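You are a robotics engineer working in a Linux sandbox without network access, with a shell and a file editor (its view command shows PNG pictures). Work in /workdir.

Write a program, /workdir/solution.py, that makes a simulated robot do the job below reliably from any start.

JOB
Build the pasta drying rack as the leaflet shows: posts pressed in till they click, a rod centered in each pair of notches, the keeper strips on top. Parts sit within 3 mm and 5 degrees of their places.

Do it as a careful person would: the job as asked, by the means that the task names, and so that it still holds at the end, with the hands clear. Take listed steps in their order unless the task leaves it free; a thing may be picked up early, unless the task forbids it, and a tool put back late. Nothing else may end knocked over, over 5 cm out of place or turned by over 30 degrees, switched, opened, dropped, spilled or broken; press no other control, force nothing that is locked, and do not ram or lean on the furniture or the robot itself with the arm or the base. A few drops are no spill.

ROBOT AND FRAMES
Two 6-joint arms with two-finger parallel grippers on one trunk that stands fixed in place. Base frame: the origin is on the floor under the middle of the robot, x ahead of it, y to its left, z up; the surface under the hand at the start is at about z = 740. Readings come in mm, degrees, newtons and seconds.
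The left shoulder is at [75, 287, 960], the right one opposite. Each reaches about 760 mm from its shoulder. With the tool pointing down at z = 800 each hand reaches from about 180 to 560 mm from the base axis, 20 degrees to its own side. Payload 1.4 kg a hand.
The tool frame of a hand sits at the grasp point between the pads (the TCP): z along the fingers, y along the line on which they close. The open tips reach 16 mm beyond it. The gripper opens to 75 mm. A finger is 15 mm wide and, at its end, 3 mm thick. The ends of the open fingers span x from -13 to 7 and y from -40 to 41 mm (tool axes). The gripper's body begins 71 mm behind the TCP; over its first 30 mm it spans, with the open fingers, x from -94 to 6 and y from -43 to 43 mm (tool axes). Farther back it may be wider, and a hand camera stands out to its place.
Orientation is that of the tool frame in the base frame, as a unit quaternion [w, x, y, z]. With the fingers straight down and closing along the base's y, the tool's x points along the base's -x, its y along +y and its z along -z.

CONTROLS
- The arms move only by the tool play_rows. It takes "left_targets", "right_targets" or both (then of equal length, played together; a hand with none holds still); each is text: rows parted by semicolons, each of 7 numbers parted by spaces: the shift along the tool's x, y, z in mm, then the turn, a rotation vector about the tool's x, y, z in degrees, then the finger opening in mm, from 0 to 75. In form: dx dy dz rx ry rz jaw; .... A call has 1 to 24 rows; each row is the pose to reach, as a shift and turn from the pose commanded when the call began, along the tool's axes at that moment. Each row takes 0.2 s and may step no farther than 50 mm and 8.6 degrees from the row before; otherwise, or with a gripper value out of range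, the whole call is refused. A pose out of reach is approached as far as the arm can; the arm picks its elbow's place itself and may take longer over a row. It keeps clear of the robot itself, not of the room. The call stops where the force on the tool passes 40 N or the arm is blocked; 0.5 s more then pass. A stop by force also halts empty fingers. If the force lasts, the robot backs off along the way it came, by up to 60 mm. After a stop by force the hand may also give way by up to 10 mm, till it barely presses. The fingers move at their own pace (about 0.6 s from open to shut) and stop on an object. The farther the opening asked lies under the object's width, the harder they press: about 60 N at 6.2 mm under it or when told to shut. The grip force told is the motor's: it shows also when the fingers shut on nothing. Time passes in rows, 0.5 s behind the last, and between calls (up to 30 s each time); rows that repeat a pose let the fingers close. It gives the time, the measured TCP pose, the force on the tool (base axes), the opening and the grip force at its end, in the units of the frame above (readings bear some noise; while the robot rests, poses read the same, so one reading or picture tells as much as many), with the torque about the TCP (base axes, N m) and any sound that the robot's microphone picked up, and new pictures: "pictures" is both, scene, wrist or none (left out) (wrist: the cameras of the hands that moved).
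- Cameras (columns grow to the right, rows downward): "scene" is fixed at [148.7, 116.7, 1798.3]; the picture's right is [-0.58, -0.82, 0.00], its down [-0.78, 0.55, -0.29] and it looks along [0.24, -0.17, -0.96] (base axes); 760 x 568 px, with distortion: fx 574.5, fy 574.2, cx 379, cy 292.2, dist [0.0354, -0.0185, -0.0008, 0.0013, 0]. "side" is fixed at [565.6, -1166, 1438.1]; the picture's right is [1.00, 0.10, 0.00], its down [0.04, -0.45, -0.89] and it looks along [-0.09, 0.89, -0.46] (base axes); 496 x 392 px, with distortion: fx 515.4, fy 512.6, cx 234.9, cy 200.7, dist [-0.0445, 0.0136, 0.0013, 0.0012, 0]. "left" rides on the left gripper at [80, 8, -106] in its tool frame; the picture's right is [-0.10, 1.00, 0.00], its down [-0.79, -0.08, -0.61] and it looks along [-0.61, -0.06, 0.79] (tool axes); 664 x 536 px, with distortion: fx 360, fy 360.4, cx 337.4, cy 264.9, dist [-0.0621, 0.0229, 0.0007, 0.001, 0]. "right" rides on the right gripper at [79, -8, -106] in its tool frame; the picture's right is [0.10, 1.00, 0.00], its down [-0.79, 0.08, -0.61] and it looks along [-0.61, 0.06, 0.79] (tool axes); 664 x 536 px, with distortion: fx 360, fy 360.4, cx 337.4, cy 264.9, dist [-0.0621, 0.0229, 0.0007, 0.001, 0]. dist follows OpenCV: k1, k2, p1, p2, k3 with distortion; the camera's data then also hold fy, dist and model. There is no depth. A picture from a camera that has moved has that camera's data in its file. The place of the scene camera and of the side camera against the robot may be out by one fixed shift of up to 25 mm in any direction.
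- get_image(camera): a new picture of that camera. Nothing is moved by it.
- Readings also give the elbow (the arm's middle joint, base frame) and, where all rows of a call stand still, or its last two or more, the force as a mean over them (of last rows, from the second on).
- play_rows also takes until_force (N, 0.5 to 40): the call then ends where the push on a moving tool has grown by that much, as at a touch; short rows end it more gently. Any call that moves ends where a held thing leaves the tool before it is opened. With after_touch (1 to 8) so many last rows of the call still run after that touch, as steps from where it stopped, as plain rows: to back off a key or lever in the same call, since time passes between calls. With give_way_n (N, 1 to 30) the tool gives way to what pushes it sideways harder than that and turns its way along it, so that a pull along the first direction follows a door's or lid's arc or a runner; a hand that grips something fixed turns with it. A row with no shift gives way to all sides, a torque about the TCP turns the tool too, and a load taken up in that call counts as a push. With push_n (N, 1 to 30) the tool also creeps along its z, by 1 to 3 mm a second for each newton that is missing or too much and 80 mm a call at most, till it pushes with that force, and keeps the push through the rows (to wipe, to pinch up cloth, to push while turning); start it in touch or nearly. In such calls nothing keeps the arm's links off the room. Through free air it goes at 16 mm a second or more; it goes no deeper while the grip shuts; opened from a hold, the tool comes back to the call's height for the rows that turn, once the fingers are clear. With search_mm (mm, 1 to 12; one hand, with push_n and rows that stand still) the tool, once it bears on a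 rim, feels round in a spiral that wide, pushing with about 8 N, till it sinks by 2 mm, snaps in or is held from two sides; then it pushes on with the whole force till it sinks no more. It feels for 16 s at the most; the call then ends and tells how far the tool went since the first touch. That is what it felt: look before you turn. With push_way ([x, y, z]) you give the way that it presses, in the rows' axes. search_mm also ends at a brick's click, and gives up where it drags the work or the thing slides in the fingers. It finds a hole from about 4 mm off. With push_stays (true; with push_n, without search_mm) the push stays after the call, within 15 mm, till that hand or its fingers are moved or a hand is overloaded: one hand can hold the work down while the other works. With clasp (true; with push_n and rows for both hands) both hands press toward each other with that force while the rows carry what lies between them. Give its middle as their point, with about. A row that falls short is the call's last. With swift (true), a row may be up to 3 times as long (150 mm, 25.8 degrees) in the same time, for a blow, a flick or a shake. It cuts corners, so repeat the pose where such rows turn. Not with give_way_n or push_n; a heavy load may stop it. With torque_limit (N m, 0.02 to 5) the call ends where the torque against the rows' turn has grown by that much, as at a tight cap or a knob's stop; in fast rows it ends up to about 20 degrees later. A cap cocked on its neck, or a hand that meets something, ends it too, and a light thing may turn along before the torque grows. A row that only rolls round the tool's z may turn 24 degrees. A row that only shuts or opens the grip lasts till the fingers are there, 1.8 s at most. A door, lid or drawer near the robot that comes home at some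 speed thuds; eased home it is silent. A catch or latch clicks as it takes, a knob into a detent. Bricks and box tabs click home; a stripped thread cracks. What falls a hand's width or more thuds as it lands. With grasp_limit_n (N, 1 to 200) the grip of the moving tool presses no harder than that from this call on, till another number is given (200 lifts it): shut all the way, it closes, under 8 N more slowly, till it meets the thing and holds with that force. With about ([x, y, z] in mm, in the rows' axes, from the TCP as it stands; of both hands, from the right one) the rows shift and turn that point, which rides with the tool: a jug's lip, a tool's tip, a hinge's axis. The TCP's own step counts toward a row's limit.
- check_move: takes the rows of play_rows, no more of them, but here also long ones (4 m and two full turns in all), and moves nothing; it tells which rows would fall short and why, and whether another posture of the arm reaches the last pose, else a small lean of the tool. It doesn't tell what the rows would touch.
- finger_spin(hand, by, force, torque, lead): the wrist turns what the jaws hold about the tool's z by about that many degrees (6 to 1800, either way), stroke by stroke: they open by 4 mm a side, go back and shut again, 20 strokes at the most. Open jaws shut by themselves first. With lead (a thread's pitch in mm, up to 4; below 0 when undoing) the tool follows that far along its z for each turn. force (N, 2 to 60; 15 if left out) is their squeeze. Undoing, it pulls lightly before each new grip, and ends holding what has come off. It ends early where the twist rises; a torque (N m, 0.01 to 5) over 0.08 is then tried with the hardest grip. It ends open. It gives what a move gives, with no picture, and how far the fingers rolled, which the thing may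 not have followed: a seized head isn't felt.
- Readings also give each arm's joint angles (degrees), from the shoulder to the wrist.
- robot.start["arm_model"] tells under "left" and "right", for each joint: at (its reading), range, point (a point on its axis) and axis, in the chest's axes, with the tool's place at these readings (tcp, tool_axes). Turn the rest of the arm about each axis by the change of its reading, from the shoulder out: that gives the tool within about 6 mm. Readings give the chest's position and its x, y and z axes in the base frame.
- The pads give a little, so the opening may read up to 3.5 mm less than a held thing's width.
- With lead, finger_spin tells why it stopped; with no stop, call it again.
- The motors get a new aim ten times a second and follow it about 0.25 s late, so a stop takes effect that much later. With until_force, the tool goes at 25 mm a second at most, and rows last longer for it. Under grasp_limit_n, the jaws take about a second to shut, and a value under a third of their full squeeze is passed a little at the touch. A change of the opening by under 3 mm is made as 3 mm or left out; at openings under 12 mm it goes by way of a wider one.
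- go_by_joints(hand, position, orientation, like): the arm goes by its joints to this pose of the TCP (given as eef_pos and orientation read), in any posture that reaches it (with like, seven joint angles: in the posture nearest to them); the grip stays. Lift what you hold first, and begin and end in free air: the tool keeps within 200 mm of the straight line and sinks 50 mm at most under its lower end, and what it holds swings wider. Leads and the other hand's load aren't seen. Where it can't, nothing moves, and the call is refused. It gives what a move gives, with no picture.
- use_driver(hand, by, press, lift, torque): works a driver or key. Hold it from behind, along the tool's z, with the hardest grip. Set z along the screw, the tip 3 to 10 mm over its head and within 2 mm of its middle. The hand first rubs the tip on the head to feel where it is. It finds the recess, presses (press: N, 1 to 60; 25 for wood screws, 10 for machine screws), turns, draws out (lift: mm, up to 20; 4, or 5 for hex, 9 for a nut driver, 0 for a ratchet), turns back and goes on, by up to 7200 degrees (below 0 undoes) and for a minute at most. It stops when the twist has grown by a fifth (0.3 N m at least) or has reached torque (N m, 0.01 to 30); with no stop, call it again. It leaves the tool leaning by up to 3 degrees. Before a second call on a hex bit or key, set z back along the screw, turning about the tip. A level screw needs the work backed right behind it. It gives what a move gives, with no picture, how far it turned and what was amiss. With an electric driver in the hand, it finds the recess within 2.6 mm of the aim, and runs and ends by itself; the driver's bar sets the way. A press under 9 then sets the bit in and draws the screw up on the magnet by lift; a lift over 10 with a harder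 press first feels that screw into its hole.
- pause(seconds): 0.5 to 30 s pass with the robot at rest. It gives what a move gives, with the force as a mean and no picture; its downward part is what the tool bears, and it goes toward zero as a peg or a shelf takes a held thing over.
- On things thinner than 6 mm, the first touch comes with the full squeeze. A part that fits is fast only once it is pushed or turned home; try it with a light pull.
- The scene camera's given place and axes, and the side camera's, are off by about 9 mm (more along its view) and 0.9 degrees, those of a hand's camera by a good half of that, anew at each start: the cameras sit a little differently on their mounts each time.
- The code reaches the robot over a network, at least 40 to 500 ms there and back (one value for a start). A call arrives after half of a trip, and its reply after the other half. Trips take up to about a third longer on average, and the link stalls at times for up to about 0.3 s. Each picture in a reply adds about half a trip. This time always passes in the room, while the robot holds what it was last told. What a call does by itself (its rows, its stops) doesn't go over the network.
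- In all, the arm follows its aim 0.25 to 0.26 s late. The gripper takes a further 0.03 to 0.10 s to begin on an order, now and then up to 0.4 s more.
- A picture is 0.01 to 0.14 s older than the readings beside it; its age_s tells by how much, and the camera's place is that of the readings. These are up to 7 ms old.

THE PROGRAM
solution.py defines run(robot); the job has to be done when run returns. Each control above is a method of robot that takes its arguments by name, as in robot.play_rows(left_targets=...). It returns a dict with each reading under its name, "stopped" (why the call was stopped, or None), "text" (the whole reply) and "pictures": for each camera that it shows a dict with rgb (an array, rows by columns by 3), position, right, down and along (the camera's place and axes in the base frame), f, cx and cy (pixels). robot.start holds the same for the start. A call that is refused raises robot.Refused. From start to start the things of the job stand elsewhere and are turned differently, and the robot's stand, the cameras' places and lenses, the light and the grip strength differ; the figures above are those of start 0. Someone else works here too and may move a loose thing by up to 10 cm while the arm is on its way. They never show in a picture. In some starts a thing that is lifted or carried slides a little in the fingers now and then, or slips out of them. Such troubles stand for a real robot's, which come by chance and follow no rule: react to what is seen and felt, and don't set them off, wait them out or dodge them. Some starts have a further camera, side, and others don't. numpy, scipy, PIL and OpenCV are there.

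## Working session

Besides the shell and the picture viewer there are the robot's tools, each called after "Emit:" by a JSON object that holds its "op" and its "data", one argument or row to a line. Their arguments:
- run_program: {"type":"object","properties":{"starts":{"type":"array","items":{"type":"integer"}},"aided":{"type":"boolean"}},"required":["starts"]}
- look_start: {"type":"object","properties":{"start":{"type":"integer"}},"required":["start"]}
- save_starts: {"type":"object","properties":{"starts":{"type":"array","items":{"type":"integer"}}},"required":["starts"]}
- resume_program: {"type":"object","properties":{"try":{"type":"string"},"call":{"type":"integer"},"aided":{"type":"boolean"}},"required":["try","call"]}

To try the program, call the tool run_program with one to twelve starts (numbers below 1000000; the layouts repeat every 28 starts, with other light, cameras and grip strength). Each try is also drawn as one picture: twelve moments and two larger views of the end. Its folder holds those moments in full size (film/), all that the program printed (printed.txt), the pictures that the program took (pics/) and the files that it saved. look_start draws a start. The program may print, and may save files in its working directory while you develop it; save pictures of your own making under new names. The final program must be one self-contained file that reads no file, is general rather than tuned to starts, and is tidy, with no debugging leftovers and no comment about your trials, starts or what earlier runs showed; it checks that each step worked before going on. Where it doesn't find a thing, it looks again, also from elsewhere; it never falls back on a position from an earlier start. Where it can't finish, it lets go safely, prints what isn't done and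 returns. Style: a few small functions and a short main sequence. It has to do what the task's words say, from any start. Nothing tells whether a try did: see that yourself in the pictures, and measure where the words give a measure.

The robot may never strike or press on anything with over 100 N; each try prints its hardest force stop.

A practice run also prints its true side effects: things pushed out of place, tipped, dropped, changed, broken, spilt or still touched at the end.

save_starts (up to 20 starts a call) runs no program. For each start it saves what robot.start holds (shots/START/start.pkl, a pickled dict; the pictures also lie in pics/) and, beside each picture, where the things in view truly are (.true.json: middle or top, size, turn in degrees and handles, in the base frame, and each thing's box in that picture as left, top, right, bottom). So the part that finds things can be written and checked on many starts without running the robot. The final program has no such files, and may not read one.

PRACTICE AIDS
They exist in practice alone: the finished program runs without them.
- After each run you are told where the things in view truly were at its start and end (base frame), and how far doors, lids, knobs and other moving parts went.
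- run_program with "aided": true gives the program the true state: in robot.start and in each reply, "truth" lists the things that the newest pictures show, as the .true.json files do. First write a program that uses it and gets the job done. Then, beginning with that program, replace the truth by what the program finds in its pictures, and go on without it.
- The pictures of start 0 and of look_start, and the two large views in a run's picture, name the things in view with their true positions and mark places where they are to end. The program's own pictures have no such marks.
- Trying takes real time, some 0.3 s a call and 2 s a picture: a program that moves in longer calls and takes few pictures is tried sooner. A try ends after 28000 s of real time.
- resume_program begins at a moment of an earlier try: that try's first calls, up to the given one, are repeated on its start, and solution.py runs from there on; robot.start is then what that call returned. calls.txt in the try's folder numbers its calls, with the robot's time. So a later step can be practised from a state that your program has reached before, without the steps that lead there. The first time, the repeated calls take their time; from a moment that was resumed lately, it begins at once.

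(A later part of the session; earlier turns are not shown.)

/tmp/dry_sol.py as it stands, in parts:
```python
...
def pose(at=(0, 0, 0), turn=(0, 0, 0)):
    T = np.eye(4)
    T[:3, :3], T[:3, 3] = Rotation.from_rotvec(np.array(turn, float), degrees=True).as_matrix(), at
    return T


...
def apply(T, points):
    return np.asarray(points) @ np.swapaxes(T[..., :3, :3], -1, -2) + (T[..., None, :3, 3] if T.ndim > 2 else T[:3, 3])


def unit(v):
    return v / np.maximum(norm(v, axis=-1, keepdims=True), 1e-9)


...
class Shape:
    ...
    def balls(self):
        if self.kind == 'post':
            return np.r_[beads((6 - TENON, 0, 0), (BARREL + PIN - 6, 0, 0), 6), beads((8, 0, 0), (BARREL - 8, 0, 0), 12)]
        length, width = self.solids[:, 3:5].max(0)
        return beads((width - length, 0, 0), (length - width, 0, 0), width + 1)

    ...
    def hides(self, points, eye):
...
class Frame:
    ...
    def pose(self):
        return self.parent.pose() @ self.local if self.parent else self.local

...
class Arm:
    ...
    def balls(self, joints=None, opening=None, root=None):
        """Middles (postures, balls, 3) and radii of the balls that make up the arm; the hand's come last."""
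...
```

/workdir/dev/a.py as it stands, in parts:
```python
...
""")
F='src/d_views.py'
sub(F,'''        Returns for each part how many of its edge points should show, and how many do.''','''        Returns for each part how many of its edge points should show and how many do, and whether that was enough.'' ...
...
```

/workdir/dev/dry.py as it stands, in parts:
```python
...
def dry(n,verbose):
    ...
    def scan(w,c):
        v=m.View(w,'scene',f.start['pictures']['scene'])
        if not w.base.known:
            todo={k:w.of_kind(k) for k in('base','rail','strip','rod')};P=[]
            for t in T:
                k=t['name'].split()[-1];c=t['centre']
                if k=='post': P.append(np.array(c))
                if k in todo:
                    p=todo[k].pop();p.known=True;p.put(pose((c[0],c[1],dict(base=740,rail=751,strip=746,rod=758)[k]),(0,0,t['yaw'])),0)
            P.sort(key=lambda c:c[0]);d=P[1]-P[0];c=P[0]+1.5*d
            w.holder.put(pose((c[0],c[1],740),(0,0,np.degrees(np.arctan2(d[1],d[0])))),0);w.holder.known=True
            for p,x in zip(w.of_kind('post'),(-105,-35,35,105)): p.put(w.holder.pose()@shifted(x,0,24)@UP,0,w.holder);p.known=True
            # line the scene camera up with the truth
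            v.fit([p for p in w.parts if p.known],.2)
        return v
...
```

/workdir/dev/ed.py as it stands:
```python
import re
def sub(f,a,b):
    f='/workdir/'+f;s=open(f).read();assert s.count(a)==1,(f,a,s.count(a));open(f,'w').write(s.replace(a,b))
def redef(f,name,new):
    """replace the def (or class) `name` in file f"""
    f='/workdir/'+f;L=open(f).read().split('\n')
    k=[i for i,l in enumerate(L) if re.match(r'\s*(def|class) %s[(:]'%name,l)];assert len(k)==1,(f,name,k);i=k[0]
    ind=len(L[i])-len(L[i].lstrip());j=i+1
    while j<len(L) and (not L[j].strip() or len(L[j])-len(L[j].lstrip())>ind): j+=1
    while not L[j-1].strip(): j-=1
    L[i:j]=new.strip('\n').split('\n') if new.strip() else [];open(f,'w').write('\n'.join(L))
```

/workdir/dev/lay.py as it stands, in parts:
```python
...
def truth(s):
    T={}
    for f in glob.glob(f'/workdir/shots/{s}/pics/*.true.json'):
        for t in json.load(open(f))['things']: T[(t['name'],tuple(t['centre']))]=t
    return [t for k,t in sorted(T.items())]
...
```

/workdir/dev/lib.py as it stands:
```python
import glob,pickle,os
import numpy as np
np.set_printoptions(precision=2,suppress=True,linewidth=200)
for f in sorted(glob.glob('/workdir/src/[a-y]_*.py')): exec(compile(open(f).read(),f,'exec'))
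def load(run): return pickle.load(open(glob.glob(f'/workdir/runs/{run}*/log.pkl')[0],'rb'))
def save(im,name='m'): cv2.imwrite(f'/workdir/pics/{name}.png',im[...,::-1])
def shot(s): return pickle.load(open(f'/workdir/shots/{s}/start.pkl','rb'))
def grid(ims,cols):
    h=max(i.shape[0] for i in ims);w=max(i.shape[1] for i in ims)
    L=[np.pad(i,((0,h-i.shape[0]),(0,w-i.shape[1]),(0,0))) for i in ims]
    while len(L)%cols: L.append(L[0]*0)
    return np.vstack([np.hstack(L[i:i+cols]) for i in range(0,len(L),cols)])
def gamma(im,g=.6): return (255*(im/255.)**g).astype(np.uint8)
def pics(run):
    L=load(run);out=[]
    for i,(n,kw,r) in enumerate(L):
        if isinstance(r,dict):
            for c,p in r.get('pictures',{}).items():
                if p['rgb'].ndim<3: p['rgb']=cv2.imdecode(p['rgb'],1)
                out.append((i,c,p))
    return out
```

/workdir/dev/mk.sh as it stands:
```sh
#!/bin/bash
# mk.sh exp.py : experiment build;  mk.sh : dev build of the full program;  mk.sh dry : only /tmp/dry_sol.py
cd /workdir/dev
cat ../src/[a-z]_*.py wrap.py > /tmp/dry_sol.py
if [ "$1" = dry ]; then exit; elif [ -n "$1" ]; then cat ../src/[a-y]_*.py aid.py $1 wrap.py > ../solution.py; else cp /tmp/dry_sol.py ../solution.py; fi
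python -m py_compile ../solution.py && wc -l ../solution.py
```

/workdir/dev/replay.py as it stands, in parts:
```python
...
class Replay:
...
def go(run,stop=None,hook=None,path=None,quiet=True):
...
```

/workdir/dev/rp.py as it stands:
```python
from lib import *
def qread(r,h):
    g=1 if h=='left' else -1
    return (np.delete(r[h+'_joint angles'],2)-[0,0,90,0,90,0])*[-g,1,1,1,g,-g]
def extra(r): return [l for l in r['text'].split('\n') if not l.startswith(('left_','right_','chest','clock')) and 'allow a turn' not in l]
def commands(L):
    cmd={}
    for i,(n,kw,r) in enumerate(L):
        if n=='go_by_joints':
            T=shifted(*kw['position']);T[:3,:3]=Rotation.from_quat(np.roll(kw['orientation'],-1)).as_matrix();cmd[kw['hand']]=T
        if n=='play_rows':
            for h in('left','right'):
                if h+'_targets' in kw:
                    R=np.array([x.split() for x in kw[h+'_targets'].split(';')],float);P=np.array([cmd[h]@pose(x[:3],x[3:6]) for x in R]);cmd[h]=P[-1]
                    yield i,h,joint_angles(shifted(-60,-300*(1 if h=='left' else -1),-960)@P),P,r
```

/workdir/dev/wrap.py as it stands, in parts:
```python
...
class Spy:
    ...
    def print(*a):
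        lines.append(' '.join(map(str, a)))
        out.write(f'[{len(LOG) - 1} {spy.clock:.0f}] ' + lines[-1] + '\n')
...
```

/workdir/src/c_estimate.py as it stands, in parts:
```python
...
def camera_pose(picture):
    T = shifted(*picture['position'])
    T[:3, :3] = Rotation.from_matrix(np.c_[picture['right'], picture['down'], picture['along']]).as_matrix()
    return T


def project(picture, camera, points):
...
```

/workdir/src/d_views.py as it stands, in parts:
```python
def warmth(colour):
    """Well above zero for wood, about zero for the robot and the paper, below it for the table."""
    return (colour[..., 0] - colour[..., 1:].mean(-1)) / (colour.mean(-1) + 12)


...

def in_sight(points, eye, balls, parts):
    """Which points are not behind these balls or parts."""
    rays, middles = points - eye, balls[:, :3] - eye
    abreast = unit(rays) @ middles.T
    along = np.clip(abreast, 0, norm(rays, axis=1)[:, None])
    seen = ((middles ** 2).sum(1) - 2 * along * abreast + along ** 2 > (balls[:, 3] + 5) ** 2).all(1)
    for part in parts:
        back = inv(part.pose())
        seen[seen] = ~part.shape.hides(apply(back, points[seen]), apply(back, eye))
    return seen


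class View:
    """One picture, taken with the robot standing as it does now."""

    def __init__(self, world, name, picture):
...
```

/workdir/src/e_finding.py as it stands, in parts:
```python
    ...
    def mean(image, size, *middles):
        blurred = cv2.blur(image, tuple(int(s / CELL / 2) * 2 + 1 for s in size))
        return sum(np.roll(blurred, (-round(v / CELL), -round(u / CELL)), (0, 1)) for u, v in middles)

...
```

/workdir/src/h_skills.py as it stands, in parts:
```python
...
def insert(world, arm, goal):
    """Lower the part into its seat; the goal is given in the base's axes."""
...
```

```bash
cd /workdir/dev; export OMP_NUM_THREADS=1 OPENBLAS_NUM_THREADS=1; ./mk.sh dry; cat fake.py; cat lay.py; python lay.py; timeout 500 /usr/bin/time -v python dry.py 19 -v 2>&1 | grep -v "^\s\+[A-LN-Z]" | tail -30
```

```text
"""kinematic stand-in for the robot, to catch plain errors"""
from lib import *
import lay
class Fake:
    class Refused(Exception): pass
    def __init__(s,n):
        s.start=shot(n);s.start['truth']=lay.truth(n);s.T={};s.w={};s.clock=0
        for h in('left','right'):
            o=s.start[h+'_orientation'];T=shifted(*s.start[h+'_eef_pos']);T[:3,:3]=Rotation.from_quat(o[1:]+o[:1]).as_matrix();s.T[h]=T;s.w[h]=75
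    def reply(s):
        r=dict(text='',stopped=None,clock=s.clock,pictures={})
        for h,g in(('left',1),('right',-1)):
            q=joint_angles(shifted(-60,-300*g,-960)@s.T[h]);assert leeway(q)>-.5,q
            r[h+'_joint angles']=np.insert(q*[-g,1,1,1,g,-g]+[0,0,90,0,90,0],2,0);r[h+'_eef_pos']=s.T[h][:3,3].tolist();r[h+'_gripper_width']=s.w[h];r[h+'_contact_force']=[0,0,0]
        return r
    def go_by_joints(s,hand,position,orientation):
        T=shifted(*position);T[:3,:3]=Rotation.from_quat(np.roll(orientation,-1)).as_matrix();s.T[hand]=T;s.clock+=1;return s.reply()
    def play_rows(s,**kw):
        for h in('left','right'):
            if h+'_targets' in kw:
                R=np.array([r.split() for r in kw[h+'_targets'].split(';')],float);assert len(R)<=24
                P=[np.eye(4)]+[pose(r[:3],r[3:6]) for r in R]
                for A,B in zip(P,P[1:]): d=offset(A,B);assert norm(d[:3])<50 and norm(d[3:])<8.6
                s.T[h]=s.T[h]@P[-1];s.w[h]=R[-1,6] or s.grip
        s.clock+=.2*len(R)+.8;return s.reply()
    def get_image(s,camera):
        s.clock+=.5;p=s.start['pictures'][camera];return dict(pictures={camera:dict(p,rgb=p['rgb']*0)})
import json,pickle,glob,numpy as np
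def truth(s):
    T={}
    for f in glob.glob(f'/workdir/shots/{s}/pics/*.true.json'):
        for t in json.load(open(f))['things']: T[(t['name'],tuple(t['centre']))]=t
    return [t for k,t in sorted(T.items())]
if __name__=='__main__':
  for s in range(28):
    T=truth(s);f=lambda n:[t for t in T if t['name']==n];g=lambda t:'(%d,%d,%d)'%(*t['centre'][:2],t['yaw']%180)
    r=f('drying rod')
    print(s,'B',g(f('pasta rack base')[0]),'R',*map(g,f('notched rail')),'S',*map(g,f('keeper strip')),'P',*map(g,f('rack post')),'rods',g(r[0]),g(r[-1]))
0 B (441,-9,85) R (219,4,91) (291,-6,88) S (420,-237,0) (526,-304,2) P (308,-410,84) (378,-417,84) rods (288,343,87) (568,327,87)
1 B (443,60,91) R (241,37,90) (315,38,91) S (399,-185,178) (477,-275,173) P (266,-367,85) (336,-373,85) rods (233,422,95) (512,448,95)
2 B (516,125,97) R (312,130,88) (366,84,88) S (466,-129,1) (470,-177,179) P (352,-261,72) (419,-282,72) rods (306,511,82) (583,470,82)
3 B (543,66,96) R (342,84,88) (399,37,90) S (503,-180,1) (566,-272,177) P (482,-352,80) (551,-364,80) rods (340,423,88) (620,415,88)
4 B (483,80,94) R (277,62,88) (342,61,87) S (438,-262,178) (548,-179,0) P (330,-338,85) (400,-345,85) rods (324,402,103) (597,467,103)
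5 B (463,-3,95) R (222,45,89) (291,1,92) S (400,-227,179) (403,-474,24) P (290,-315,88) (360,-318,88) rods (251,361,84) (529,330,84)
6 B (433,82,87) R (231,82,86) (289,107,88) S (385,-150,2) (476,-201,2) P (341,-339,82) (410,-349,82) rods (291,416,98) (568,456,98)
7 B (506,119,107) R (289,130,90) (338,90,92) S (463,-185,176) (463,-125,0) P (387,-291,81) (456,-302,81) rods (289,479,87) (568,463,87)
8 B (457,60,80) R (236,57,92) (295,53,92) S (405,-237,179) (424,-184,3) P (365,-313,70) (431,-337,70) rods (244,370,96) (522,399,96)
9 B (434,105,81) R (233,159,84) (292,150,90) S (408,-170,0) (432,-132,0) P (424,-332,109) (490,-308,109) rods (287,475,84) (565,444,84)
10 B (454,179,95) R (263,214,89) (315,186,87) S (415,-140,177) (415,-71,173) P (325,-265,94) (395,-260,94) rods (234,527,91) (514,532,91)
11 B (504,105,89) R (291,205,95) (371,99,87) S (470,-114,0) (483,-199,175) P (344,-302,94) (414,-297,94) rods (411,477,90) (691,477,90)
12 B (471,-25,93) R (278,-60,88) (334,-65,89) S (455,-347,0) (565,-274,1) P (361,-417,76) (429,-433,76) rods (300,276,99) (576,322,99)
13 B (376,157,87) R (173,183,89) (246,160,90) S (406,-77,176) (415,-134,2) P (325,-257,97) (394,-249,97) rods (225,531,79) (500,477,79)
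14 B (463,167,97) R (240,186,93) (299,149,88) S (219,-193,93) (436,-79,7) P (361,-225,103) (429,-209,103) rods (288,494,92) (568,506,92)
15 B (449,25,83) R (227,29,87) (289,6,93) S (388,-206,1) (404,-259,1) P (375,-387,93) (445,-383,93) rods (281,369,87) (560,354,87)
16 B (418,155,79) R (206,218,91) (265,143,88) S (371,-76,177) (389,-144,178) P (269,-250,98) (339,-239,99) rods (298,467,116) (551,588,116)
17 B (367,14,88) R (177,22,94) (242,-16,92) S (387,-289,179) (439,-237,1) P (283,-374,94) (353,-370,94) rods (206,376,83) (484,340,83)
18 B (616,-8,89) R (331,-25,86) (407,-3,88) S (480,-56,85) (497,-282,174) P (349,-387,78) (417,-401,78) rods (351,385,73) (619,302,73)
19 B (526,-47,85) R (266,56,91) (323,-66,86) S (462,-285,179) (497,-330,2) P (373,-466,95) (443,-459,95) rods (325,360,83) (603,327,83)
20 B (467,36,89) R (253,-29,98) (321,66,91) S (441,-280,0) (563,-227,178) P (302,-415,105) (369,-396,105) rods (334,413,82) (611,373,82)
21 B (525,-24,90) R (292,-56,88) (361,-67,83) S (477,-280,1) (519,-330,2) P (311,-416,61) (372,-451,61) rods (344,276,115) (599,392,115)
22 B (479,139,90) R (291,100,83) (356,108,91) S (449,-183,4) (483,-124,177) P (448,-260,84) (517,-267,84) rods (282,482,92) (562,490,92)
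23 B (461,134,90) R (235,163,88) (297,167,90) S (426,-74,0) (597,-283,176) P (400,-203,100) (469,-190,100) rods (248,479,88) (528,470,88)
24 B (463,156,99) R (236,180,92) (293,164,92) S (401,-114,179) (439,-71,0) P (386,-223,72) (453,-244,72) rods (305,484,90) (585,483,90)
25 B (462,159,97) R (227,267,90) (281,216,89) S (422,-332,171) (440,-81,0) P (433,-223,97) (502,-214,97) rods (321,538,87) (600,522,87)
26 B (498,52,94) R (286,60,87) (350,94,93) S (499,-178,175) (573,-410,3) P (299,-269,75) (367,-287,75) rods (309,481,75) (579,408,75)
27 B (481,24,88) R (302,28,89) (350,53,89) S (457,-281,3) (495,-232,0) P (428,-443,111) (493,-417,111) rods (312,360,89) (592,355,89)
timeout: failed to run command ‘/usr/bin/time’: No such file or directory
```

```bash
cd /workdir; ls runs/014_start30 runs/014_start30/*; cat runs/014_start30/calls.txt; cat dev/replay.py dev/show.py dev/calls.py
```

```text
runs/014_start30/calls.txt
runs/014_start30/dev.txt
runs/014_start30/film.png
runs/014_start30/printed.txt
runs/014_start30/solution.py

runs/014_start30:
calls.txt
dev.txt
film
film.png
pics
printed.txt
solution.py

runs/014_start30/film:
00_0s.png
01_0s.png
02_8s.png
03_8s.png
04_8s.png
05_8s.png
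06_11s.png
07_11s.png
08_11s.png
09_11s.png
10_11s.png
11_11s.png

runs/014_start30/pics:
000_left.json
000_left.png
000_right.json
000_right.png
000_scene.json
000_scene.png
000_side.json
000_side.png
008_scene.json
008_scene.png
1 0.9 s go_by_joints
2 2.3 s play_rows
3 3.2 s go_by_joints
4 4.4 s play_rows
5 7.7 s play_rows
6 10.6 s play_rows
7 10.7 s get_image
"""re-runs a try's own solution on its logged replies; hooks see every fit"""
import importlib.util,os,sys,glob,pickle,cv2,numpy as np
np.set_printoptions(precision=2,suppress=True,linewidth=200)
class End(BaseException): pass
class Replay:
    class Refused(Exception): pass
    def __init__(s,run,stop=None):
        s.dir=glob.glob(f'/workdir/runs/{run}*')[0]
        s.L=pickle.load(open(s.dir+'/log.pkl','rb'));s.start=s.L[0][2];s.i=0;s.stop=stop or len(s.L)
    def __getattr__(s,name):
        def call(**kw):
            s.i+=1
            if s.i>=min(s.stop,len(s.L)): raise End
            n,k,r=s.L[s.i]
            if n!=name: print('DIVERGED at',s.i,n,name);raise End
            if isinstance(r,str): raise s.Refused(r)
            r=dict(r);r['pictures']={c:dict(p,rgb=cv2.imdecode(p['rgb'],1)) for c,p in r['pictures'].items()}
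            return r
        return call
def module(path):
    sp=importlib.util.spec_from_file_location('sol',path);m=importlib.util.module_from_spec(sp);sp.loader.exec_module(m);return m
def overlay(m,v,parts=None,scale=1,g=.75):
    w=v.world;parts=parts or [p for p in w.parts if p.known]
    im=cv2.resize((255*(v.image/255)**g).astype(np.uint8),None,fx=scale,fy=scale,interpolation=cv2.INTER_CUBIC)
    px,n,sort,owner,wt,J=v.edges(parts)
    if len(px):
        where,like=m.edge_candidates(v.image,px,n,sort,4);miss,tr=m.nearest_edges(where,like,.8);hit=(tr>.12)&(abs(miss)<1.3)
        for p,h in zip(px,hit): cv2.circle(im,tuple(np.round(((p+.5)*scale-.5)*8).astype(int)),8 if scale>1 else 5,(0,255,0) if h else (255,0,0),-1,cv2.LINE_AA,3)
    return im
def go(run,stop=None,hook=None,path=None,quiet=True):
    r=Replay(run,stop);m=module(path or r.dir+'/solution.py');box={}
    init=m.World.__init__
    def init2(s,*a): box['w']=s;init(s,*a)
    m.World.__init__=init2
    fit=m.View.fit
    def fit2(s,*a,**k):
        t=fit(s,*a,**k)
        if hook: hook(m,s,r.i,t)
        return t
    m.View.fit=fit2
    if quiet: m.print=lambda *a,**k:None
    try: m.real_run(m.Spy(r))
    except End: pass
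    except m.Trouble as e: print('Trouble',e)
    return m,box.get('w'),r
"""show.py run i j k ... : overlays of the fits for the pictures of these calls"""
from lib import *
import replay,sys
want=[int(a) for a in sys.argv[2:]];ims={}
def hook(m,v,i,t):
    for k in want:
        if np.array_equal(v.picture['rgb'][::50,::50],P[k]):
            im=replay.overlay(m,v);im=cv2.resize(im,(664,536),interpolation=cv2.INTER_AREA);cv2.putText(im,str(k),(5,25),0,.8,(255,255,0),2);ims[k]=im
P={i:p['rgb'][::50,::50] for i,c,p in pics(sys.argv[1]) if i in want}
replay.go(sys.argv[1],max(want)+4,hook)
for i,c,p in pics(sys.argv[1]):
    if i in want and i not in ims: ims[i]=cv2.resize(gamma(p['rgb'],.75),(664,536))
im=grid([ims[k] for k in want],3 if len(want)>4 else 2);save(im)
from rp import *
import sys
L=load(sys.argv[1]);a,b=map(float,sys.argv[2:4]);t=0
for i,(n,kw,r) in enumerate(L):
    if isinstance(r,dict): t=r.get('clock',t)
    if a<=t<=b:
        if isinstance(r,str): print(i,n,'REFUSED',r[:200]);continue
        if n=='get_image': print(i,'img',kw['camera'],end='; ');continue
        if n!='play_rows': print(i,t,n,extra(r))
        for h in('left','right'):
            if h+'_targets' in kw: print(i,t,h,kw[h+'_targets'].count(';')+1,r[h+'_eef_pos'],r[h+'_gripper_width'],r[h+'_contact_force'],[e for e in extra(r) if 'so far' not in e] or '')
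```

```bash
cd /workdir/dev; export OMP_NUM_THREADS=1 OPENBLAS_NUM_THREADS=1; timeout 500 python dry.py 19 -v 2>&1 | tail -30
cat > /tmp/mem.py <<'E'
import sys,resource,time
sys.path.insert(0,'/workdir/dev')
import replay
t=time.time()
def hook(m,v,i,t_): 
    pass
for stop in (8,60):
    m,w,r=replay.go('014_start31',stop,hook)
    print(stop,resource.getrusage(resource.RUSAGE_SELF).ru_maxrss/1024,time.time()-t)
E
python /tmp/mem.py; ls -la ../runs/014_start31/log.pkl; cat ../runs/014_start31/printed.txt; du -sh ../runs; df -h /workdir
```

```text
fill post [160.  62.] right 1.4 [175.   0.   0.] [-0.82  0.   -0.57] t 55.4
fill post [-160.   62.] right 4.2 [175.   0.   0.] [-0.42  0.   -0.91] t 89.60000000000002
press right 23.1 21.31162263144187 [-0.71 -0.54 -0.45]
press left 30.3 16.14597474803923 [-0.5   0.   -0.87]
berth [526. -47.] [485. -47.] -94.99999992538828 -89.99999992538828 2.7468621408430884 9.420875258517926 [ 242. -637.  932.  557.]
pull [(np.float64(3.0), array([50.,  0.,  0.]), array([-0.5 , -0.43, -0.75])), (np.float64(3.1), array([50.,  0.,  0.]), array([-0.5 ,  0.43, -0.75]))]
pulled [-0.  0.  0.  0. -0.  0.]
fill post [160. -62.] right 1.0 [175.   0.   0.] [-0.87  0.   -0.5 ] t 230.20000000000007
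fill post [-160.  -62.] right 1.7 [175.   0.   0.] [-0.77  0.   -0.64] t 263.2000000000001
press right 13.5 33.85175956014816 [-0.94  0.   -0.34]
press left 14.9 30.92114831671565 [-0.94 -0.34 -0.06]
fill rail [  0. -62.] right 3.6 [-8.28  0.    9.2 ] [-0.64  0.   -0.77] t 371.0
fill: no way to bring a rail to its place
fill: no way to bring a rail to its place
fill: no way to bring a rail to its place
fill: no way to bring a rail to its place
fill: no way to bring a rail to its place
fill: no way to bring a rail to its place
Not done: 1 rails to place, 9 rods to place, 2 strips to place
19 Not done: 1 rails to place, 9 rods to place, 2 strips to place cpu 23 sim 423 r1.4 r4.2 r1.0 r1.7 r3.6 | 0 aside ['fill: no way to bring a rail to its place', 'fill: no way to bring a rail to its place', 'fill: no way to bring a rail to its place']
8 1027.296875 18.56714677810669
60 1207.80859375 42.96643567085266
-rw-r--r-- 1 agent agent 160858038 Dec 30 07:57 ../runs/014_start31/log.pkl
The rack is built. | troubles 0 real 1681 cpu 136
4.0G	../runs
Filesystem      Size  Used Avail Use% Mounted on
/dev/vda        252G  5.7G   76G   8% /
```

View /workdir/runs/014_start30/pics/008_scene.png

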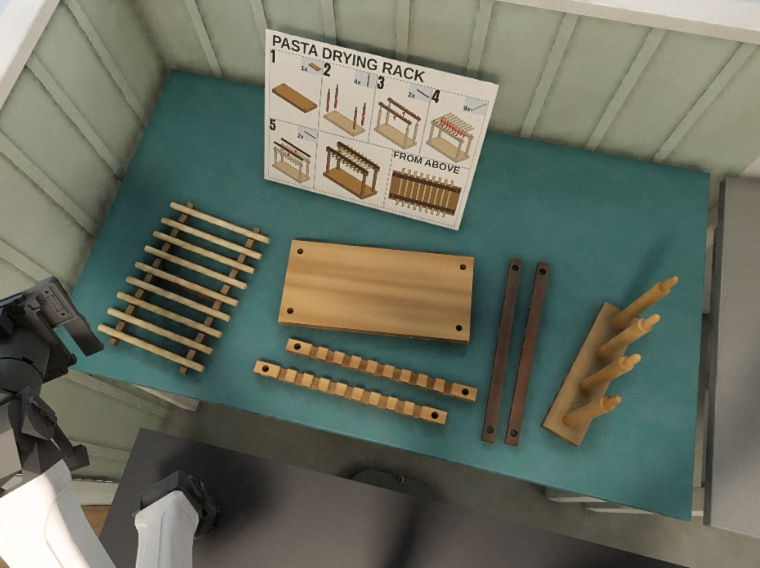

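```bash
cd /workdir/dev; export OMP_NUM_THREADS=1 OPENBLAS_NUM_THREADS=1
python - <<'E'
from ed import *
sub('dev/dry.py',"(0,0,t['yaw'])","(0,0,t['yaw']%180)")
redef('src/d_views.py','in_sight','''
def in_sight(points, eye, balls, parts):
    """Which points are not behind these balls or parts."""
    def past_the_balls(rays):
        abreast = unit(rays) @ middles.T
        along = np.clip(abreast, 0, norm(rays, axis=1)[:, None])
        return ((middles ** 2).sum(1) - 2 * along * abreast + along ** 2 > (balls[:, 3] + 5) ** 2).all(1)

    middles = balls[:, :3] - eye
    seen = np.concatenate([past_the_balls(rays) for rays in np.array_split(points - eye, len(points) // 500 + 1)])
    for part in parts:
        back = inv(part.pose())
        seen[seen] = ~part.shape.hides(apply(back, points[seen]), apply(back, eye))
    return seen
''')
E
./mk.sh dry
cat > /tmp/mem.py <<'E'
import sys,resource,time
sys.path.insert(0,'/workdir/dev')
import replay
t=time.time()
r=replay.Replay('014_start31');print(resource.getrusage(resource.RUSAGE_SELF).ru_maxrss/1024);del r
for stop in (60,):
    m,w,r=replay.go('014_start31',stop,None,'/tmp/dry_sol.py')
    print(stop,resource.getrusage(resource.RUSAGE_SELF).ru_maxrss/1024,time.time()-t)
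E
python /tmp/mem.py
(for n in 0 2 3 4 5 6 7 9 10 11 12 13 14; do timeout 900 python dry.py $n; done > /tmp/dryA.txt 2>&1 &)
python show.py 014_start29 390 391; grep -n "" ../runs/014_start29/dev.txt | sed -n 1,75p
```

```text
211.4453125
60 343.421875 22.170067310333252
1:[7 10]    peak 1.95 [456.87  81.51 760.  ] 92 0.001
2:[7 10]    fit base 139 0.99
3:[7 10]    peak 1.85 [ 385.17 -344.95  760.  ] 176 0.014
4:[7 10]    fit holder 64 0.68
5:[7 10]    fit post 54 0.96
6:[7 10]    fit post 54 0.96
7:[7 10]    fit post 54 0.97
8:[7 10]    fit post 53 0.95
9:[7 10]    peak 2.16 [ 487.48 -241.29  755.  ] 174 0.003
10:[7 10]    peak 2.15 [248.  62. 755.] 90 0.092
11:[7 10]    peak 2.13 [322.48  61.81 755.  ] 92 0.125
12:[7 10]    peak 2.13 [ 407. -154.  755.] 0 0.003
13:[7 10]    fit rail 135 0.81
14:[7 10]    peak 2.16 [ 487.48 -241.29  755.  ] 174 0.003
15:[7 10]    peak 2.14 [ 407. -154.  755.] 0 0.003
16:[7 10]    peak 2.14 [322.48  61.81 755.  ] 92 0.127
17:[7 10]    fit rail 133 0.91
18:[7 10]    peak 2.17 [ 490.15 -244.58  749.  ] 174 0.003
19:[7 10]    peak 2.13 [ 410. -157.  749.] 0 0.003
20:[7 10]    fit strip 87 0.93
21:[7 10]    peak 2.15 [ 410. -157.  749.] 0 0.004
22:[7 10]    fit strip 91 0.91
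23:[7 10]    peak 1.5 [512.47 476.64 758.  ] 96 0.007
24:[7 10]    peak 1.27 [427.82 392.33 758.  ] 6 0.071
25:[7 10]    peak 1.23 [443.85 469.43 758.  ] 96 0.012
26:[7 10]    fit rod 67 0.83
27:[7 10]    peak 1.24 [443.85 469.43 758.  ] 96 0.012
28:[7 10]    peak 1.22 [332.35 382.3  758.  ] 6 0.07
29:[7 10]    fit rod 41 0.97
30:[7 10]    peak 1.38 [335.33 382.61 758.  ] 6 0.068
31:[7 10]    fit rod 62 0.67
32:[7 10]    peak 1.21 [479.75 474.31 746.  ] 98 0.015
33:[7 10]    fit rod 50 0.86
34:[7 10]   watch left 266 3.8
35:[9 24]   watch left 880 3.5
36:[11 28]   watch left 48 3.5
37:[13 35]   watch left 742 3.6
38:[15 41]    peak 1.26 [393.44 461.11 758.  ] 96 0.013
39:[15 41]    fit rod 137 0.44
40:[15 41]    peak 1.2 [389.04 445.57 772.7 ] 96 0.018
41:[15 41]    fit rod 153 0.38
42:[15 41]   watch left 88 3.6
43:[18 51]   watch right 320 4.1
44:[20 56]    peak 1.25 [463.18 462.89 758.  ] 98 0.017
45:[20 56]    fit rod 68 0.94
46:[20 56]    peak 1.22 [398.78 467.71 746.  ] 96 0.032
47:[20 56]    fit rod 50 0.97
48:[20 56]   watch right 391 3.5
49:[22 62]   watch right 518 3.6
50:[24 67]   watch right 762 3.5
51:[26 73]   watch right 464 3.6
52:[30 85]   watch left 173 4.7
53:[32 91]   watch right 287 4.6
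54:[34 98]    peak 1.2 [219.57 428.66 758.  ] 98 0.015
55:[34 98]    fit rod 39 0.98
56:[34 98]    peak 1.22 [289.03 507.45 746.  ] 96 0.015
57:[34 98]    fit rod 31 0.78
58:[34 98]    peak 1.33 [249.28 397.7  772.7 ] 96 0.013
59:[34 98]    fit rod 44 0.86
60:[34 98] fill post [160.  62.] right 2.8 [175.   0.   0.] [-0.64  0.   -0.77] t 98.5
61:[34 98]   watch left 618 3.1
62:[39 113]   confirm post ('right', 'scene') [[120, 119], [0, 0]] [139. 138.]
63:[42 118]   grasp miss [ 0.96 -0.25  0.3   0.01  0.13  0.03]
64:[43 120]   shut [ 0.1   0.47  0.45 -0.22 -0.12 -0.12] 20.6
65:[46 122]   confirm post ('right', 'scene') [[86, 70], [0, 0]] [139. 139.]
66:[46 122]   in hand [174.71  -0.05   0.43] [-0.64  0.   -0.77] 20.6
67:[51 131]   confirm post ('left', 'right', 'scene') [[105, 91], [85, 58], [17, 14]] [204. 189.]
68:[51 131]   in hand [173.04  -0.05  -0.32] [-0.66  0.   -0.75] 20.6
69:[54 136]   over [ 1.21 16.2 ] [ 0.05  0.23 -0.03]
70:[55 138]   down 7 [1.29 8.53] [2.4 5.5 0.9]
71:[56 140]   down -1.5 [1.11 2.88] [2.8 6.7 2.1]
72:[59 140]   confirm post ('left', 'right', 'scene') [[113, 105], [89, 63], [12, 11]] [188. 182.]
73:[59 140]   in hand [174.66  -0.05  -0.33] [-0.65  0.   -0.76] 20.6
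74:[64 144]   confirm post ('left', 'right', 'scene') [[118, 106], [122, 121], [38, 34]] [202. 190.]
75:[64 144]   sits post 0.16 1.14 True
```

View /workdir/pics/m.png

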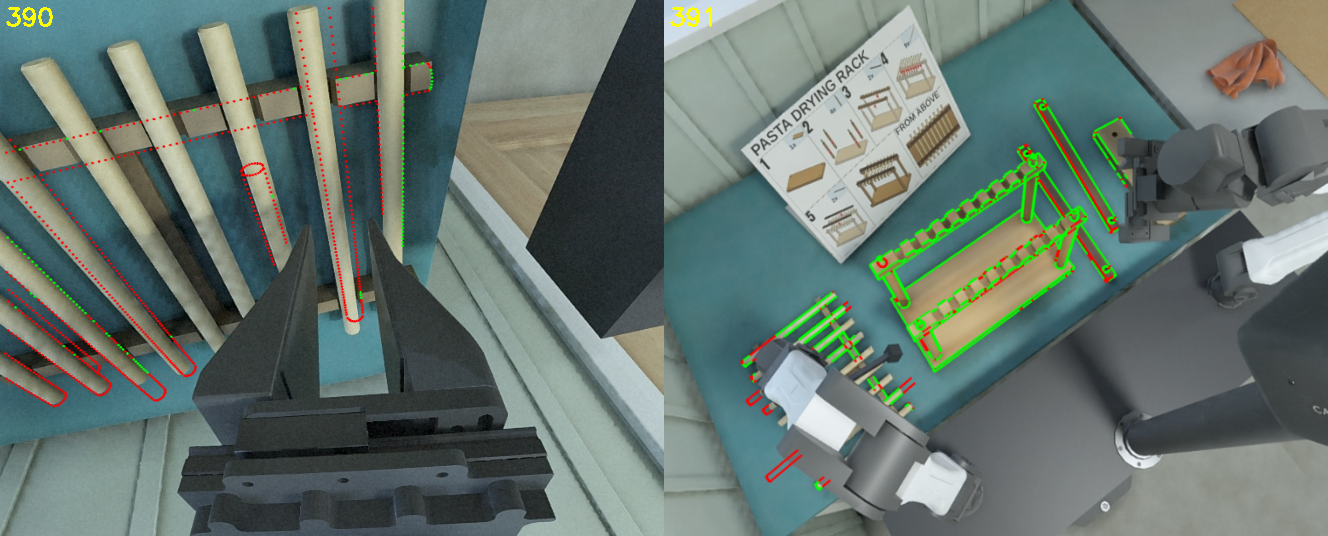

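```bash
cd /workdir/dev; export OMP_NUM_THREADS=1 OPENBLAS_NUM_THREADS=1; cat det.py; for r in 7 8 28 31 32 33 34 37; do echo $r $(grep "fit rod" ../runs/014_start$r/dev.txt | awk '{print $1 $6}' | head -30); done
```

```text
from fake import *
import sys,time,builtins,replay,lib
def one(n,verbose):
    f=Fake(n);w=World(f);v=View(w,'scene',f.start['pictures']['scene']);t0=time.time()
    lib.print=print if verbose else (lambda *a,**k:None)
    for k in('base','rail','strip','holder','post','rod'):
        for p in w.of_kind(k):
            if not find(v,p): break
    T=f.start['truth'];E=[];o='';sh=w.base.pose()[:2,3]-[t for t in T if 'base' in t['name']][0]['centre'][:2]
    for p in w.parts:
        c=[t for t in T if t['name'].split()[-1]==p.kind]
        if not p.known: o+=' -'+p.kind;continue
        if not c: continue
        if p.kind=='rod':
            R=np.array([t['centre'][:2] for t in c])
        d=[p.pose()[:2,3]-sh-t['centre'][:2] for t in c];E.append((p.kind,min(d,key=norm)+sh))
    m=np.median([e for k,e in E],0);bad=[(k,np.round(e-m)) for k,e in E if norm(e-m)>20 and not(k=='post' and norm(e-m)>50)]
    print(n,'%.0fs'%(time.time()-t0),'shift',m,'missing',o,'bad',bad,flush=True)
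    return replay.overlay(lib,v)
if __name__=='__main__':
    ns=list(map(int,sys.argv[1:]));save(grid([one(n,len(ns)<3) for n in ns],min(2,len(ns))))
7 [70.97 [70.96 [70.99 [71.0 [70.98 [70.99 [71.0 [70.98 [70.98
8 [71.0 [71.0 [71.0 [71.0 [70.99 [71.0 [71.0 [71.0 [71.0
28 [71.0 [71.0 [71.0 [71.0 [71.0 [71.0 [71.0 [71.0 [71.0
31 [71.0 [71.0 [71.0 [71.0 [71.0 [71.0 [71.0 [71.0 [70.87
32 [71.0 [71.0 [71.0 [71.0 [71.0 [71.0 [71.0 [71.0 [71.0
33 [71.0 [71.0 [71.0 [71.0 [71.0 [71.0 [71.0 [71.0 [71.0
34 [71.0 [71.0 [71.0 [71.0 [71.0 [71.0 [71.0 [71.0 [71.0
37 [70.95 [70.97 [71.0 [71.0 [71.0 [71.0 [71.0 [71.0 [71.0
```

```bash
cd /workdir/dev; export OMP_NUM_THREADS=1 OPENBLAS_NUM_THREADS=1; ls ../shots ../shots/0 ../shots/0/pics; cat > /tmp/m1.py <<'E'
import sys;sys.path.insert(0,'/workdir/dev')
from lib import *
ims=[]
for d in ['/workdir/runs/014_start%d'%n for n in (29,30,31,32,33,34,37,28)]+['/workdir/shots/%d'%n for n in range(0,16)]:
    ims.append(cv2.resize(cv2.imread(d+'/pics/000_scene.png')[...,::-1],(330,247),interpolation=cv2.INTER_AREA))
save(grid(ims,6))
E
python /tmp/m1.py; cat /tmp/dryA.txt
```

```text
../shots:
0
1
10
11
12
13
14
15
16
17
18
19
2
20
21
22
23
24
25
26
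27
3
4
5
6
7
8
9

../shots/0:
pics
start.pkl

../shots/0/pics:
000_left.json
000_left.png
000_left.true.json
000_right.json
000_right.png
000_right.true.json
000_scene.json
000_scene.png
000_scene.true.json
000_side.json
000_side.png
000_side.true.json
0 The rack is built. cpu 35 sim 971 r1.9 r1.1 r2.1 r1.2 l3.5 l1.8 l1.9 l1.7 l1.6 l1.5 l1.4 l1.5 l1.5 l1.5 l1.6 r3.0 r1.8 | 2 aside []
2 The rack is built. cpu 28 sim 962 l3.2 r1.2 r4.4 r1.0 l3.9 l2.3 l1.1 l1.1 l1.0 l1.0 l1.0 l1.1 l1.1 l1.2 l1.4 r5.1 r1.8 | 2 aside []
3 The rack is built. cpu 30 sim 990 r3.7 r1.2 r3.6 r3.1 l6.5 l2.1 l1.5 l1.4 l1.3 l1.2 l1.2 l1.2 l1.2 l1.4 l1.7 r7.9 r1.8 | 2 aside []
4 The rack is built. cpu 30 sim 955 r3.5 r1.0 r3.4 r1.2 l3.6 l2.0 l1.6 l1.5 l1.4 l1.5 l1.5 l1.6 l1.6 l1.8 l2.1 r3.7 r1.8 | 2 aside []
5 The rack is built. cpu 33 sim 1002 r1.9 r1.0 r2.4 r1.4 l3.7 l2.1 l1.7 l1.6 l1.4 l1.4 l1.3 l1.4 l1.4 l1.4 l1.6 r3.1 r1.9 | 2 aside []
6 The rack is built. cpu 30 sim 969 r3.2 r1.0 r3.6 r1.1 l3.3 l2.0 l1.3 l1.3 l1.2 l1.3 l1.3 l1.3 l1.4 l1.4 l1.7 r4.9 r2.0 | 2 aside []
7 The rack is built. cpu 28 sim 978 r3.5 r1.2 r4.2 r1.1 l3.7 l2.3 l1.1 l1.1 l1.1 l1.1 l1.1 l1.1 l1.2 l1.2 l1.4 r5.2 r2.5 | 2 aside []
9 The rack is built. cpu 36 sim 1009 r3.9 r1.0 r4.1 r1.0 l3.9 l2.3 l1.1 l1.1 l1.1 l1.1 l1.1 l1.1 l1.2 l1.2 l1.3 l5.8 r2.1 | 2 aside []
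10 The rack is built. cpu 33 sim 993 l3.1 r1.1 l3.7 r1.2 l6.9 l4.4 l1.0 l1.0 l1.1 l1.0 l1.1 l1.1 l1.2 l1.2 l1.2 l7.7 r2.8 | 2 aside []
11 The rack is built. cpu 28 sim 961 l4.2 r1.1 r4.5 r1.0 l4.7 r2.0 l1.1 l1.1 l1.1 l1.2 l1.2 l1.6 l1.9 l2.4 l3.2 r4.4 r2.5 | 2 aside []
12 The rack is built. cpu 33 sim 991 r1.7 r1.1 r1.6 r1.5 l3.5 r1.8 l2.3 l1.9 l1.7 l1.6 l1.5 l1.5 l1.4 l1.5 l1.6 r3.7 r2.0 | 2 aside []
13 Not done: 1 rails to place, 9 rods to place, 2 strips to place cpu 27 sim 500 l3.3 r1.0 l3.5 r1.2 l7.1 | 1 aside ['fill: no way to bring a rail to its place', 'fill: no way to bring a rail to its place', 'fill: no way to bring a rail to its place']
```

View /workdir/pics/m.png

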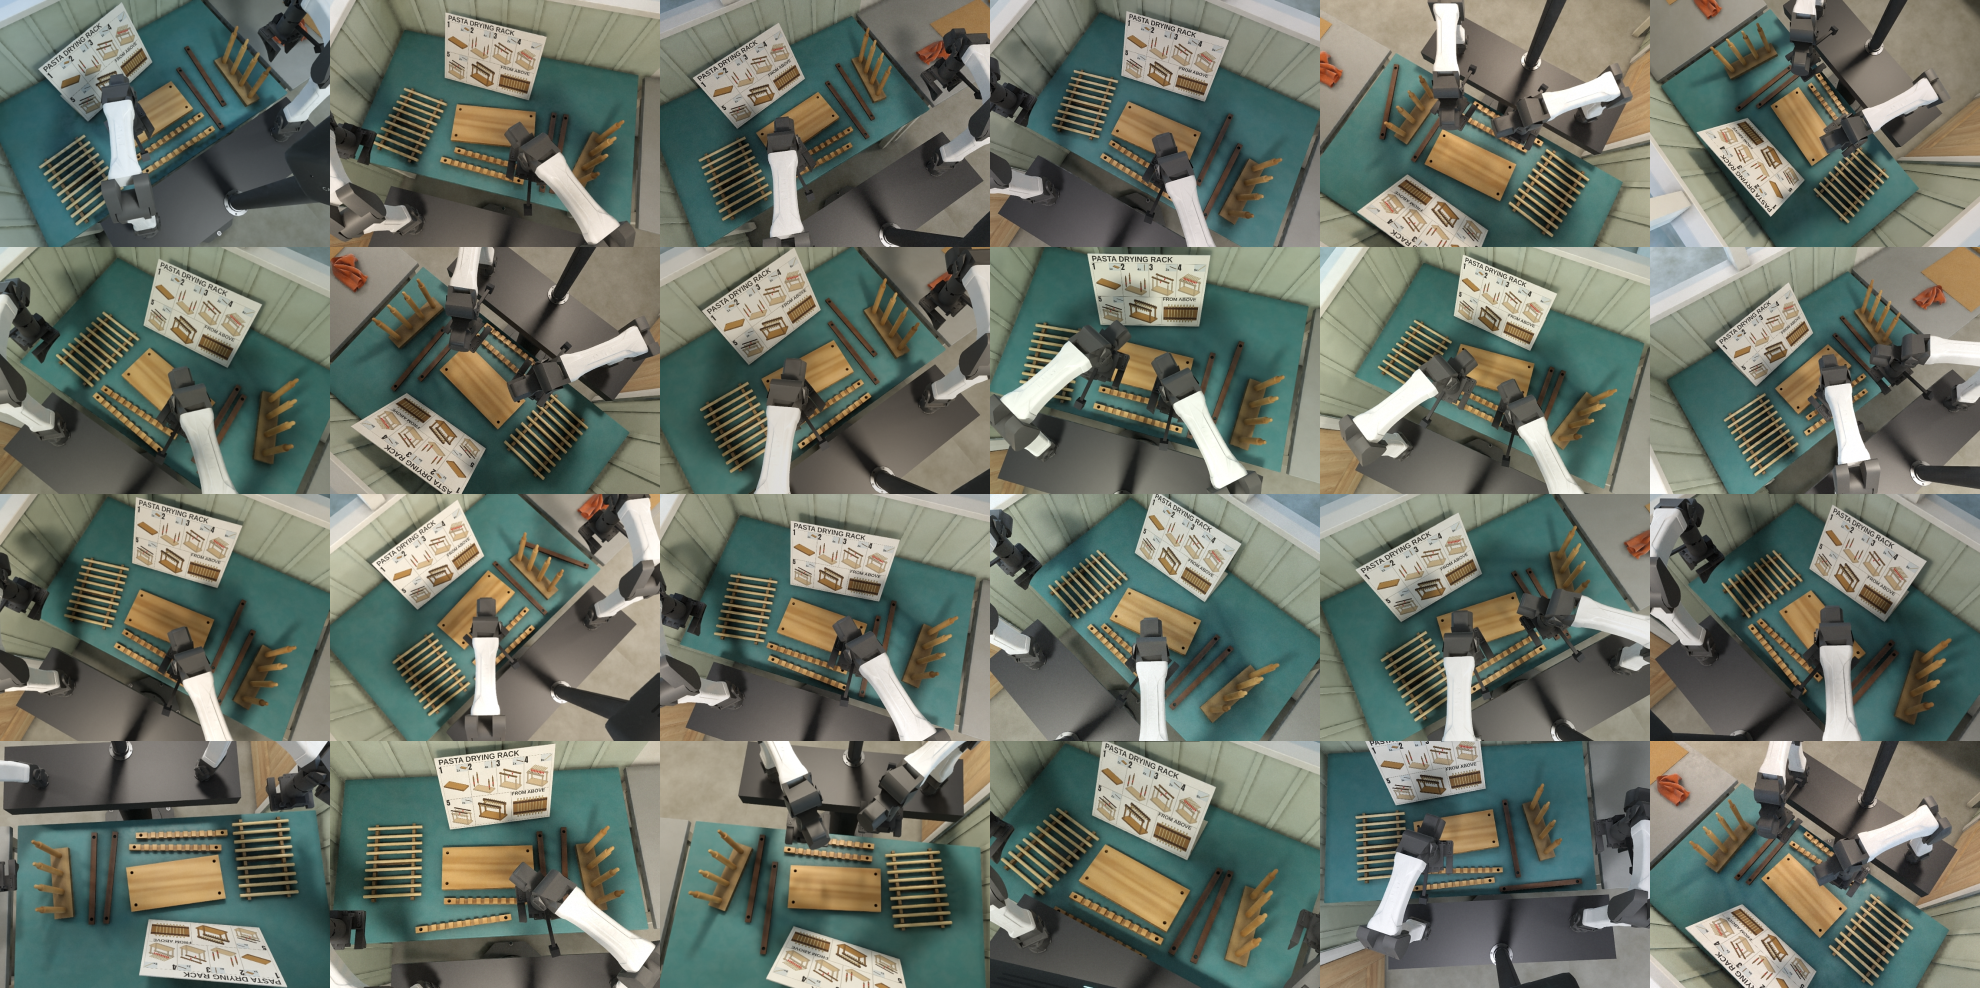

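```bash
cd /workdir/dev; export OMP_NUM_THREADS=1 OPENBLAS_NUM_THREADS=1; cat > /tmp/m2.py <<'E'
import sys,json;sys.path.insert(0,'/workdir/dev')
from lib import *
import lay
rows=[]
for n,d in [(n,'/workdir/runs/014_start%d'%n) for n in (29,30,31,32,33,34,37,28)]+[(n,'/workdir/shots/%d'%n) for n in range(0,28)]:
    im=cv2.imread(d+'/pics/000_scene.png')[...,::-1].astype(np.float32);P=json.load(open(d+'/pics/000_scene.json'))
    T=lay.truth(n%28);rods=[t for t in T if t['name']=='drying rod']
    pts=np.array([t['centre'] for t in rods],float);c=pts.mean(0)
    g=c+np.stack(np.meshgrid(np.arange(-120,120,2),np.arange(-70,70,2),[0]),-1).reshape(-1,3)
    px=project(P,camera_pose(P),g).astype(int);px=px[(px>=0).all(1)&(px<im.shape[1::-1]).all(1)]
    col=im[px[:,1],px[:,0]];l=col.mean(1);rod=np.median(col[l>np.percentile(l,80)],0)
    tab=np.median(im[(warmth(im)<-.25)&(im[...,1]>1.25*im[...,0])&(im[...,1]>.85*im[...,2])],0)
    white=np.median(im[im.mean(2)>np.percentile(im.mean(2),96)],0)
    wood=np.median(im[(warmth(im)>.3)&(im.mean(2)>100)],0)
    rows.append((warmth(rod),n,rod,tab,round(tab[2]/tab[1],2),round(tab[0]/tab[1],2),white,wood,round(wood[0]/wood[1],2),round(wood[2]/wood[1],2)))
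for r in sorted(rows,key=lambda r:r[0]): print('%.2f'%r[0],*r[1:])
E
python /tmp/m2.py; (for n in 15 16 17 18 19 20 21 22 24 25 26 27; do timeout 900 python dry.py $n; done > /tmp/dryB.txt 2>&1 &)
```

```text
-0.01 20 [235. 238. 236.] [56. 98. 98.] 1.0 0.57 [250. 251. 248.] [151. 121.  80.] 1.25 0.66
0.01 1 [247. 251. 239.] [56. 97. 91.] 0.94 0.58 [250. 254. 242.] [155. 125.  81.] 1.24 0.65
0.01 26 [237. 236. 233.] [ 61. 101.  99.] 0.98 0.6 [237. 235. 232.] [151. 121.  77.] 1.25 0.64
0.04 27 [227. 221. 215.] [52. 85. 82.] 0.96 0.61 [223. 218. 212.] [147. 111.  68.] 1.32 0.61
0.09 29 [141. 139. 116.] [47. 89. 92.] 1.03 0.53 [215. 226. 230.] [147. 122.  84.] 1.2 0.69
0.12 16 [183. 176. 146.] [ 56.  97. 101.] 1.04 0.58 [212. 221. 227.] [168. 137.  91.] 1.23 0.66
0.15 17 [195. 186. 147.] [ 64. 107. 109.] 1.02 0.6 [239. 247. 248.] [180. 152. 104.] 1.18 0.68
0.16 14 [186. 173. 143.] [ 54.  95. 100.] 1.05 0.57 [230.  232.5 238. ] [159. 126.  85.] 1.26 0.67
0.17 7 [184. 172. 136.] [ 63. 107. 104.] 0.97 0.59 [234. 237. 234.] [170. 140.  92.] 1.21 0.66
0.19 21 [171. 157. 124.] [56. 93. 92.] 0.99 0.6 [206. 208. 211.] [159. 127.  82.] 1.25 0.65
0.19 22 [180. 167. 128.] [ 61. 102.  98.] 0.96 0.6 [224. 225. 219.] [177. 142.  90.] 1.25 0.63
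0.20 32 [178. 161. 128.] [55. 91. 92.] 1.01 0.6 [211. 208. 207.] [149. 117.  81.] 1.27 0.69
0.21 8 [142. 131.  97.] [55. 93. 89.] 0.96 0.59 [231. 231. 227.] [156. 121.  75.] 1.29 0.62
0.21 34 [136. 123.  95.] [58. 93. 89.] 0.96 0.62 [231. 222. 217.] [158. 125.  84.] 1.26 0.67
0.21 23 [143.  129.5  99. ] [57. 93. 89.] 0.96 0.61 [222. 219. 212.] [158. 127.  87.] 1.24 0.69
0.21 10 [155. 141. 107.] [62. 99. 98.] 0.99 0.63 [220. 218. 209.] [188. 150. 100.] 1.25 0.67
0.21 24 [163. 146. 115.] [56. 91. 87.] 0.96 0.62 [217. 205. 189.] [185. 141.  91.] 1.31 0.65
0.22 15 [182. 163. 127.] [ 66. 105. 106.] 1.01 0.63 [246. 238. 234.] [181. 143.  97.] 1.27 0.68
0.22 2 [205. 188. 139.] [ 66. 110. 102.] 0.93 0.6 [253. 253. 245.] [160. 131.  84.] 1.22 0.64
0.23 3 [167. 149. 114.] [61. 99. 96.] 0.97 0.62 [252. 249. 244.] [169. 132.  84.] 1.28 0.64
0.24 37 [145. 133.  93.] [50. 88. 81.] 0.92 0.57 [208. 210. 197.] [169. 135.  80.] 1.25 0.59
0.24 13 [148. 134.  96.] [53. 89. 85.] 0.96 0.6 [210. 208. 194.] [185. 147.  89.] 1.26 0.61
0.24 31 [121. 107.  79.] [49. 82. 80.] 0.98 0.6 [221. 216. 211.] [150. 116.  74.] 1.29 0.64
0.25 19 [154. 137. 101.] [49. 82. 79.] 0.96 0.6 [187. 188. 189.] [145. 114.  76.] 1.27 0.67
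0.25 6 [188. 167. 124.] [59. 97. 93.] 0.96 0.61 [235. 230. 224.] [165. 130.  85.] 1.27 0.65
0.26 0 [178. 158. 115.] [56. 90. 83.] 0.92 0.62 [221. 216. 208.] [167. 129.  78.] 1.29 0.6
0.26 30 [169. 149. 109.] [57. 92. 86.] 0.93 0.62 [228. 220. 209.] [168. 129.  80.] 1.3 0.62
0.26 12 [191. 170. 122.] [ 67. 106.  99.] 0.93 0.63 [239. 233. 223.] [170. 134.  85.] 1.27 0.63
0.26 25 [148. 130.  95.] [53. 86. 81.] 0.94 0.62 [215. 209. 201.] [178. 134.  84.] 1.33 0.63
0.27 11 [210. 185. 135.] [ 69. 110. 102.] 0.93 0.63 [254. 252. 243.] [187. 144.  86.] 1.3 0.6
0.27 9 [126. 110.  79.] [45. 76. 75.] 0.99 0.59 [218. 215. 211.] [163. 124.  78.] 1.31 0.63
0.28 4 [190. 167. 119.] [58. 95. 89.] 0.94 0.61 [239. 229. 216.] [157. 122.  79.] 1.29 0.65
0.28 5 [181. 158. 114.] [ 71. 110. 103.] 0.94 0.65 [252. 245. 235.] [171. 131.  81.] 1.31 0.62
0.28 33 [183. 160. 115.] [ 65. 102.  95.] 0.93 0.64 [255. 254. 251.] [176. 137.  90.] 1.28 0.66
0.28 28 [172. 150. 108.] [48. 77. 73.] 0.95 0.62 [229. 220. 210.] [156. 121.  79.] 1.29 0.65
0.28 18 [150. 129.  95.] [57. 89. 85.] 0.96 0.64 [235. 222. 213.] [171. 126.  77.] 1.36 0.61
```

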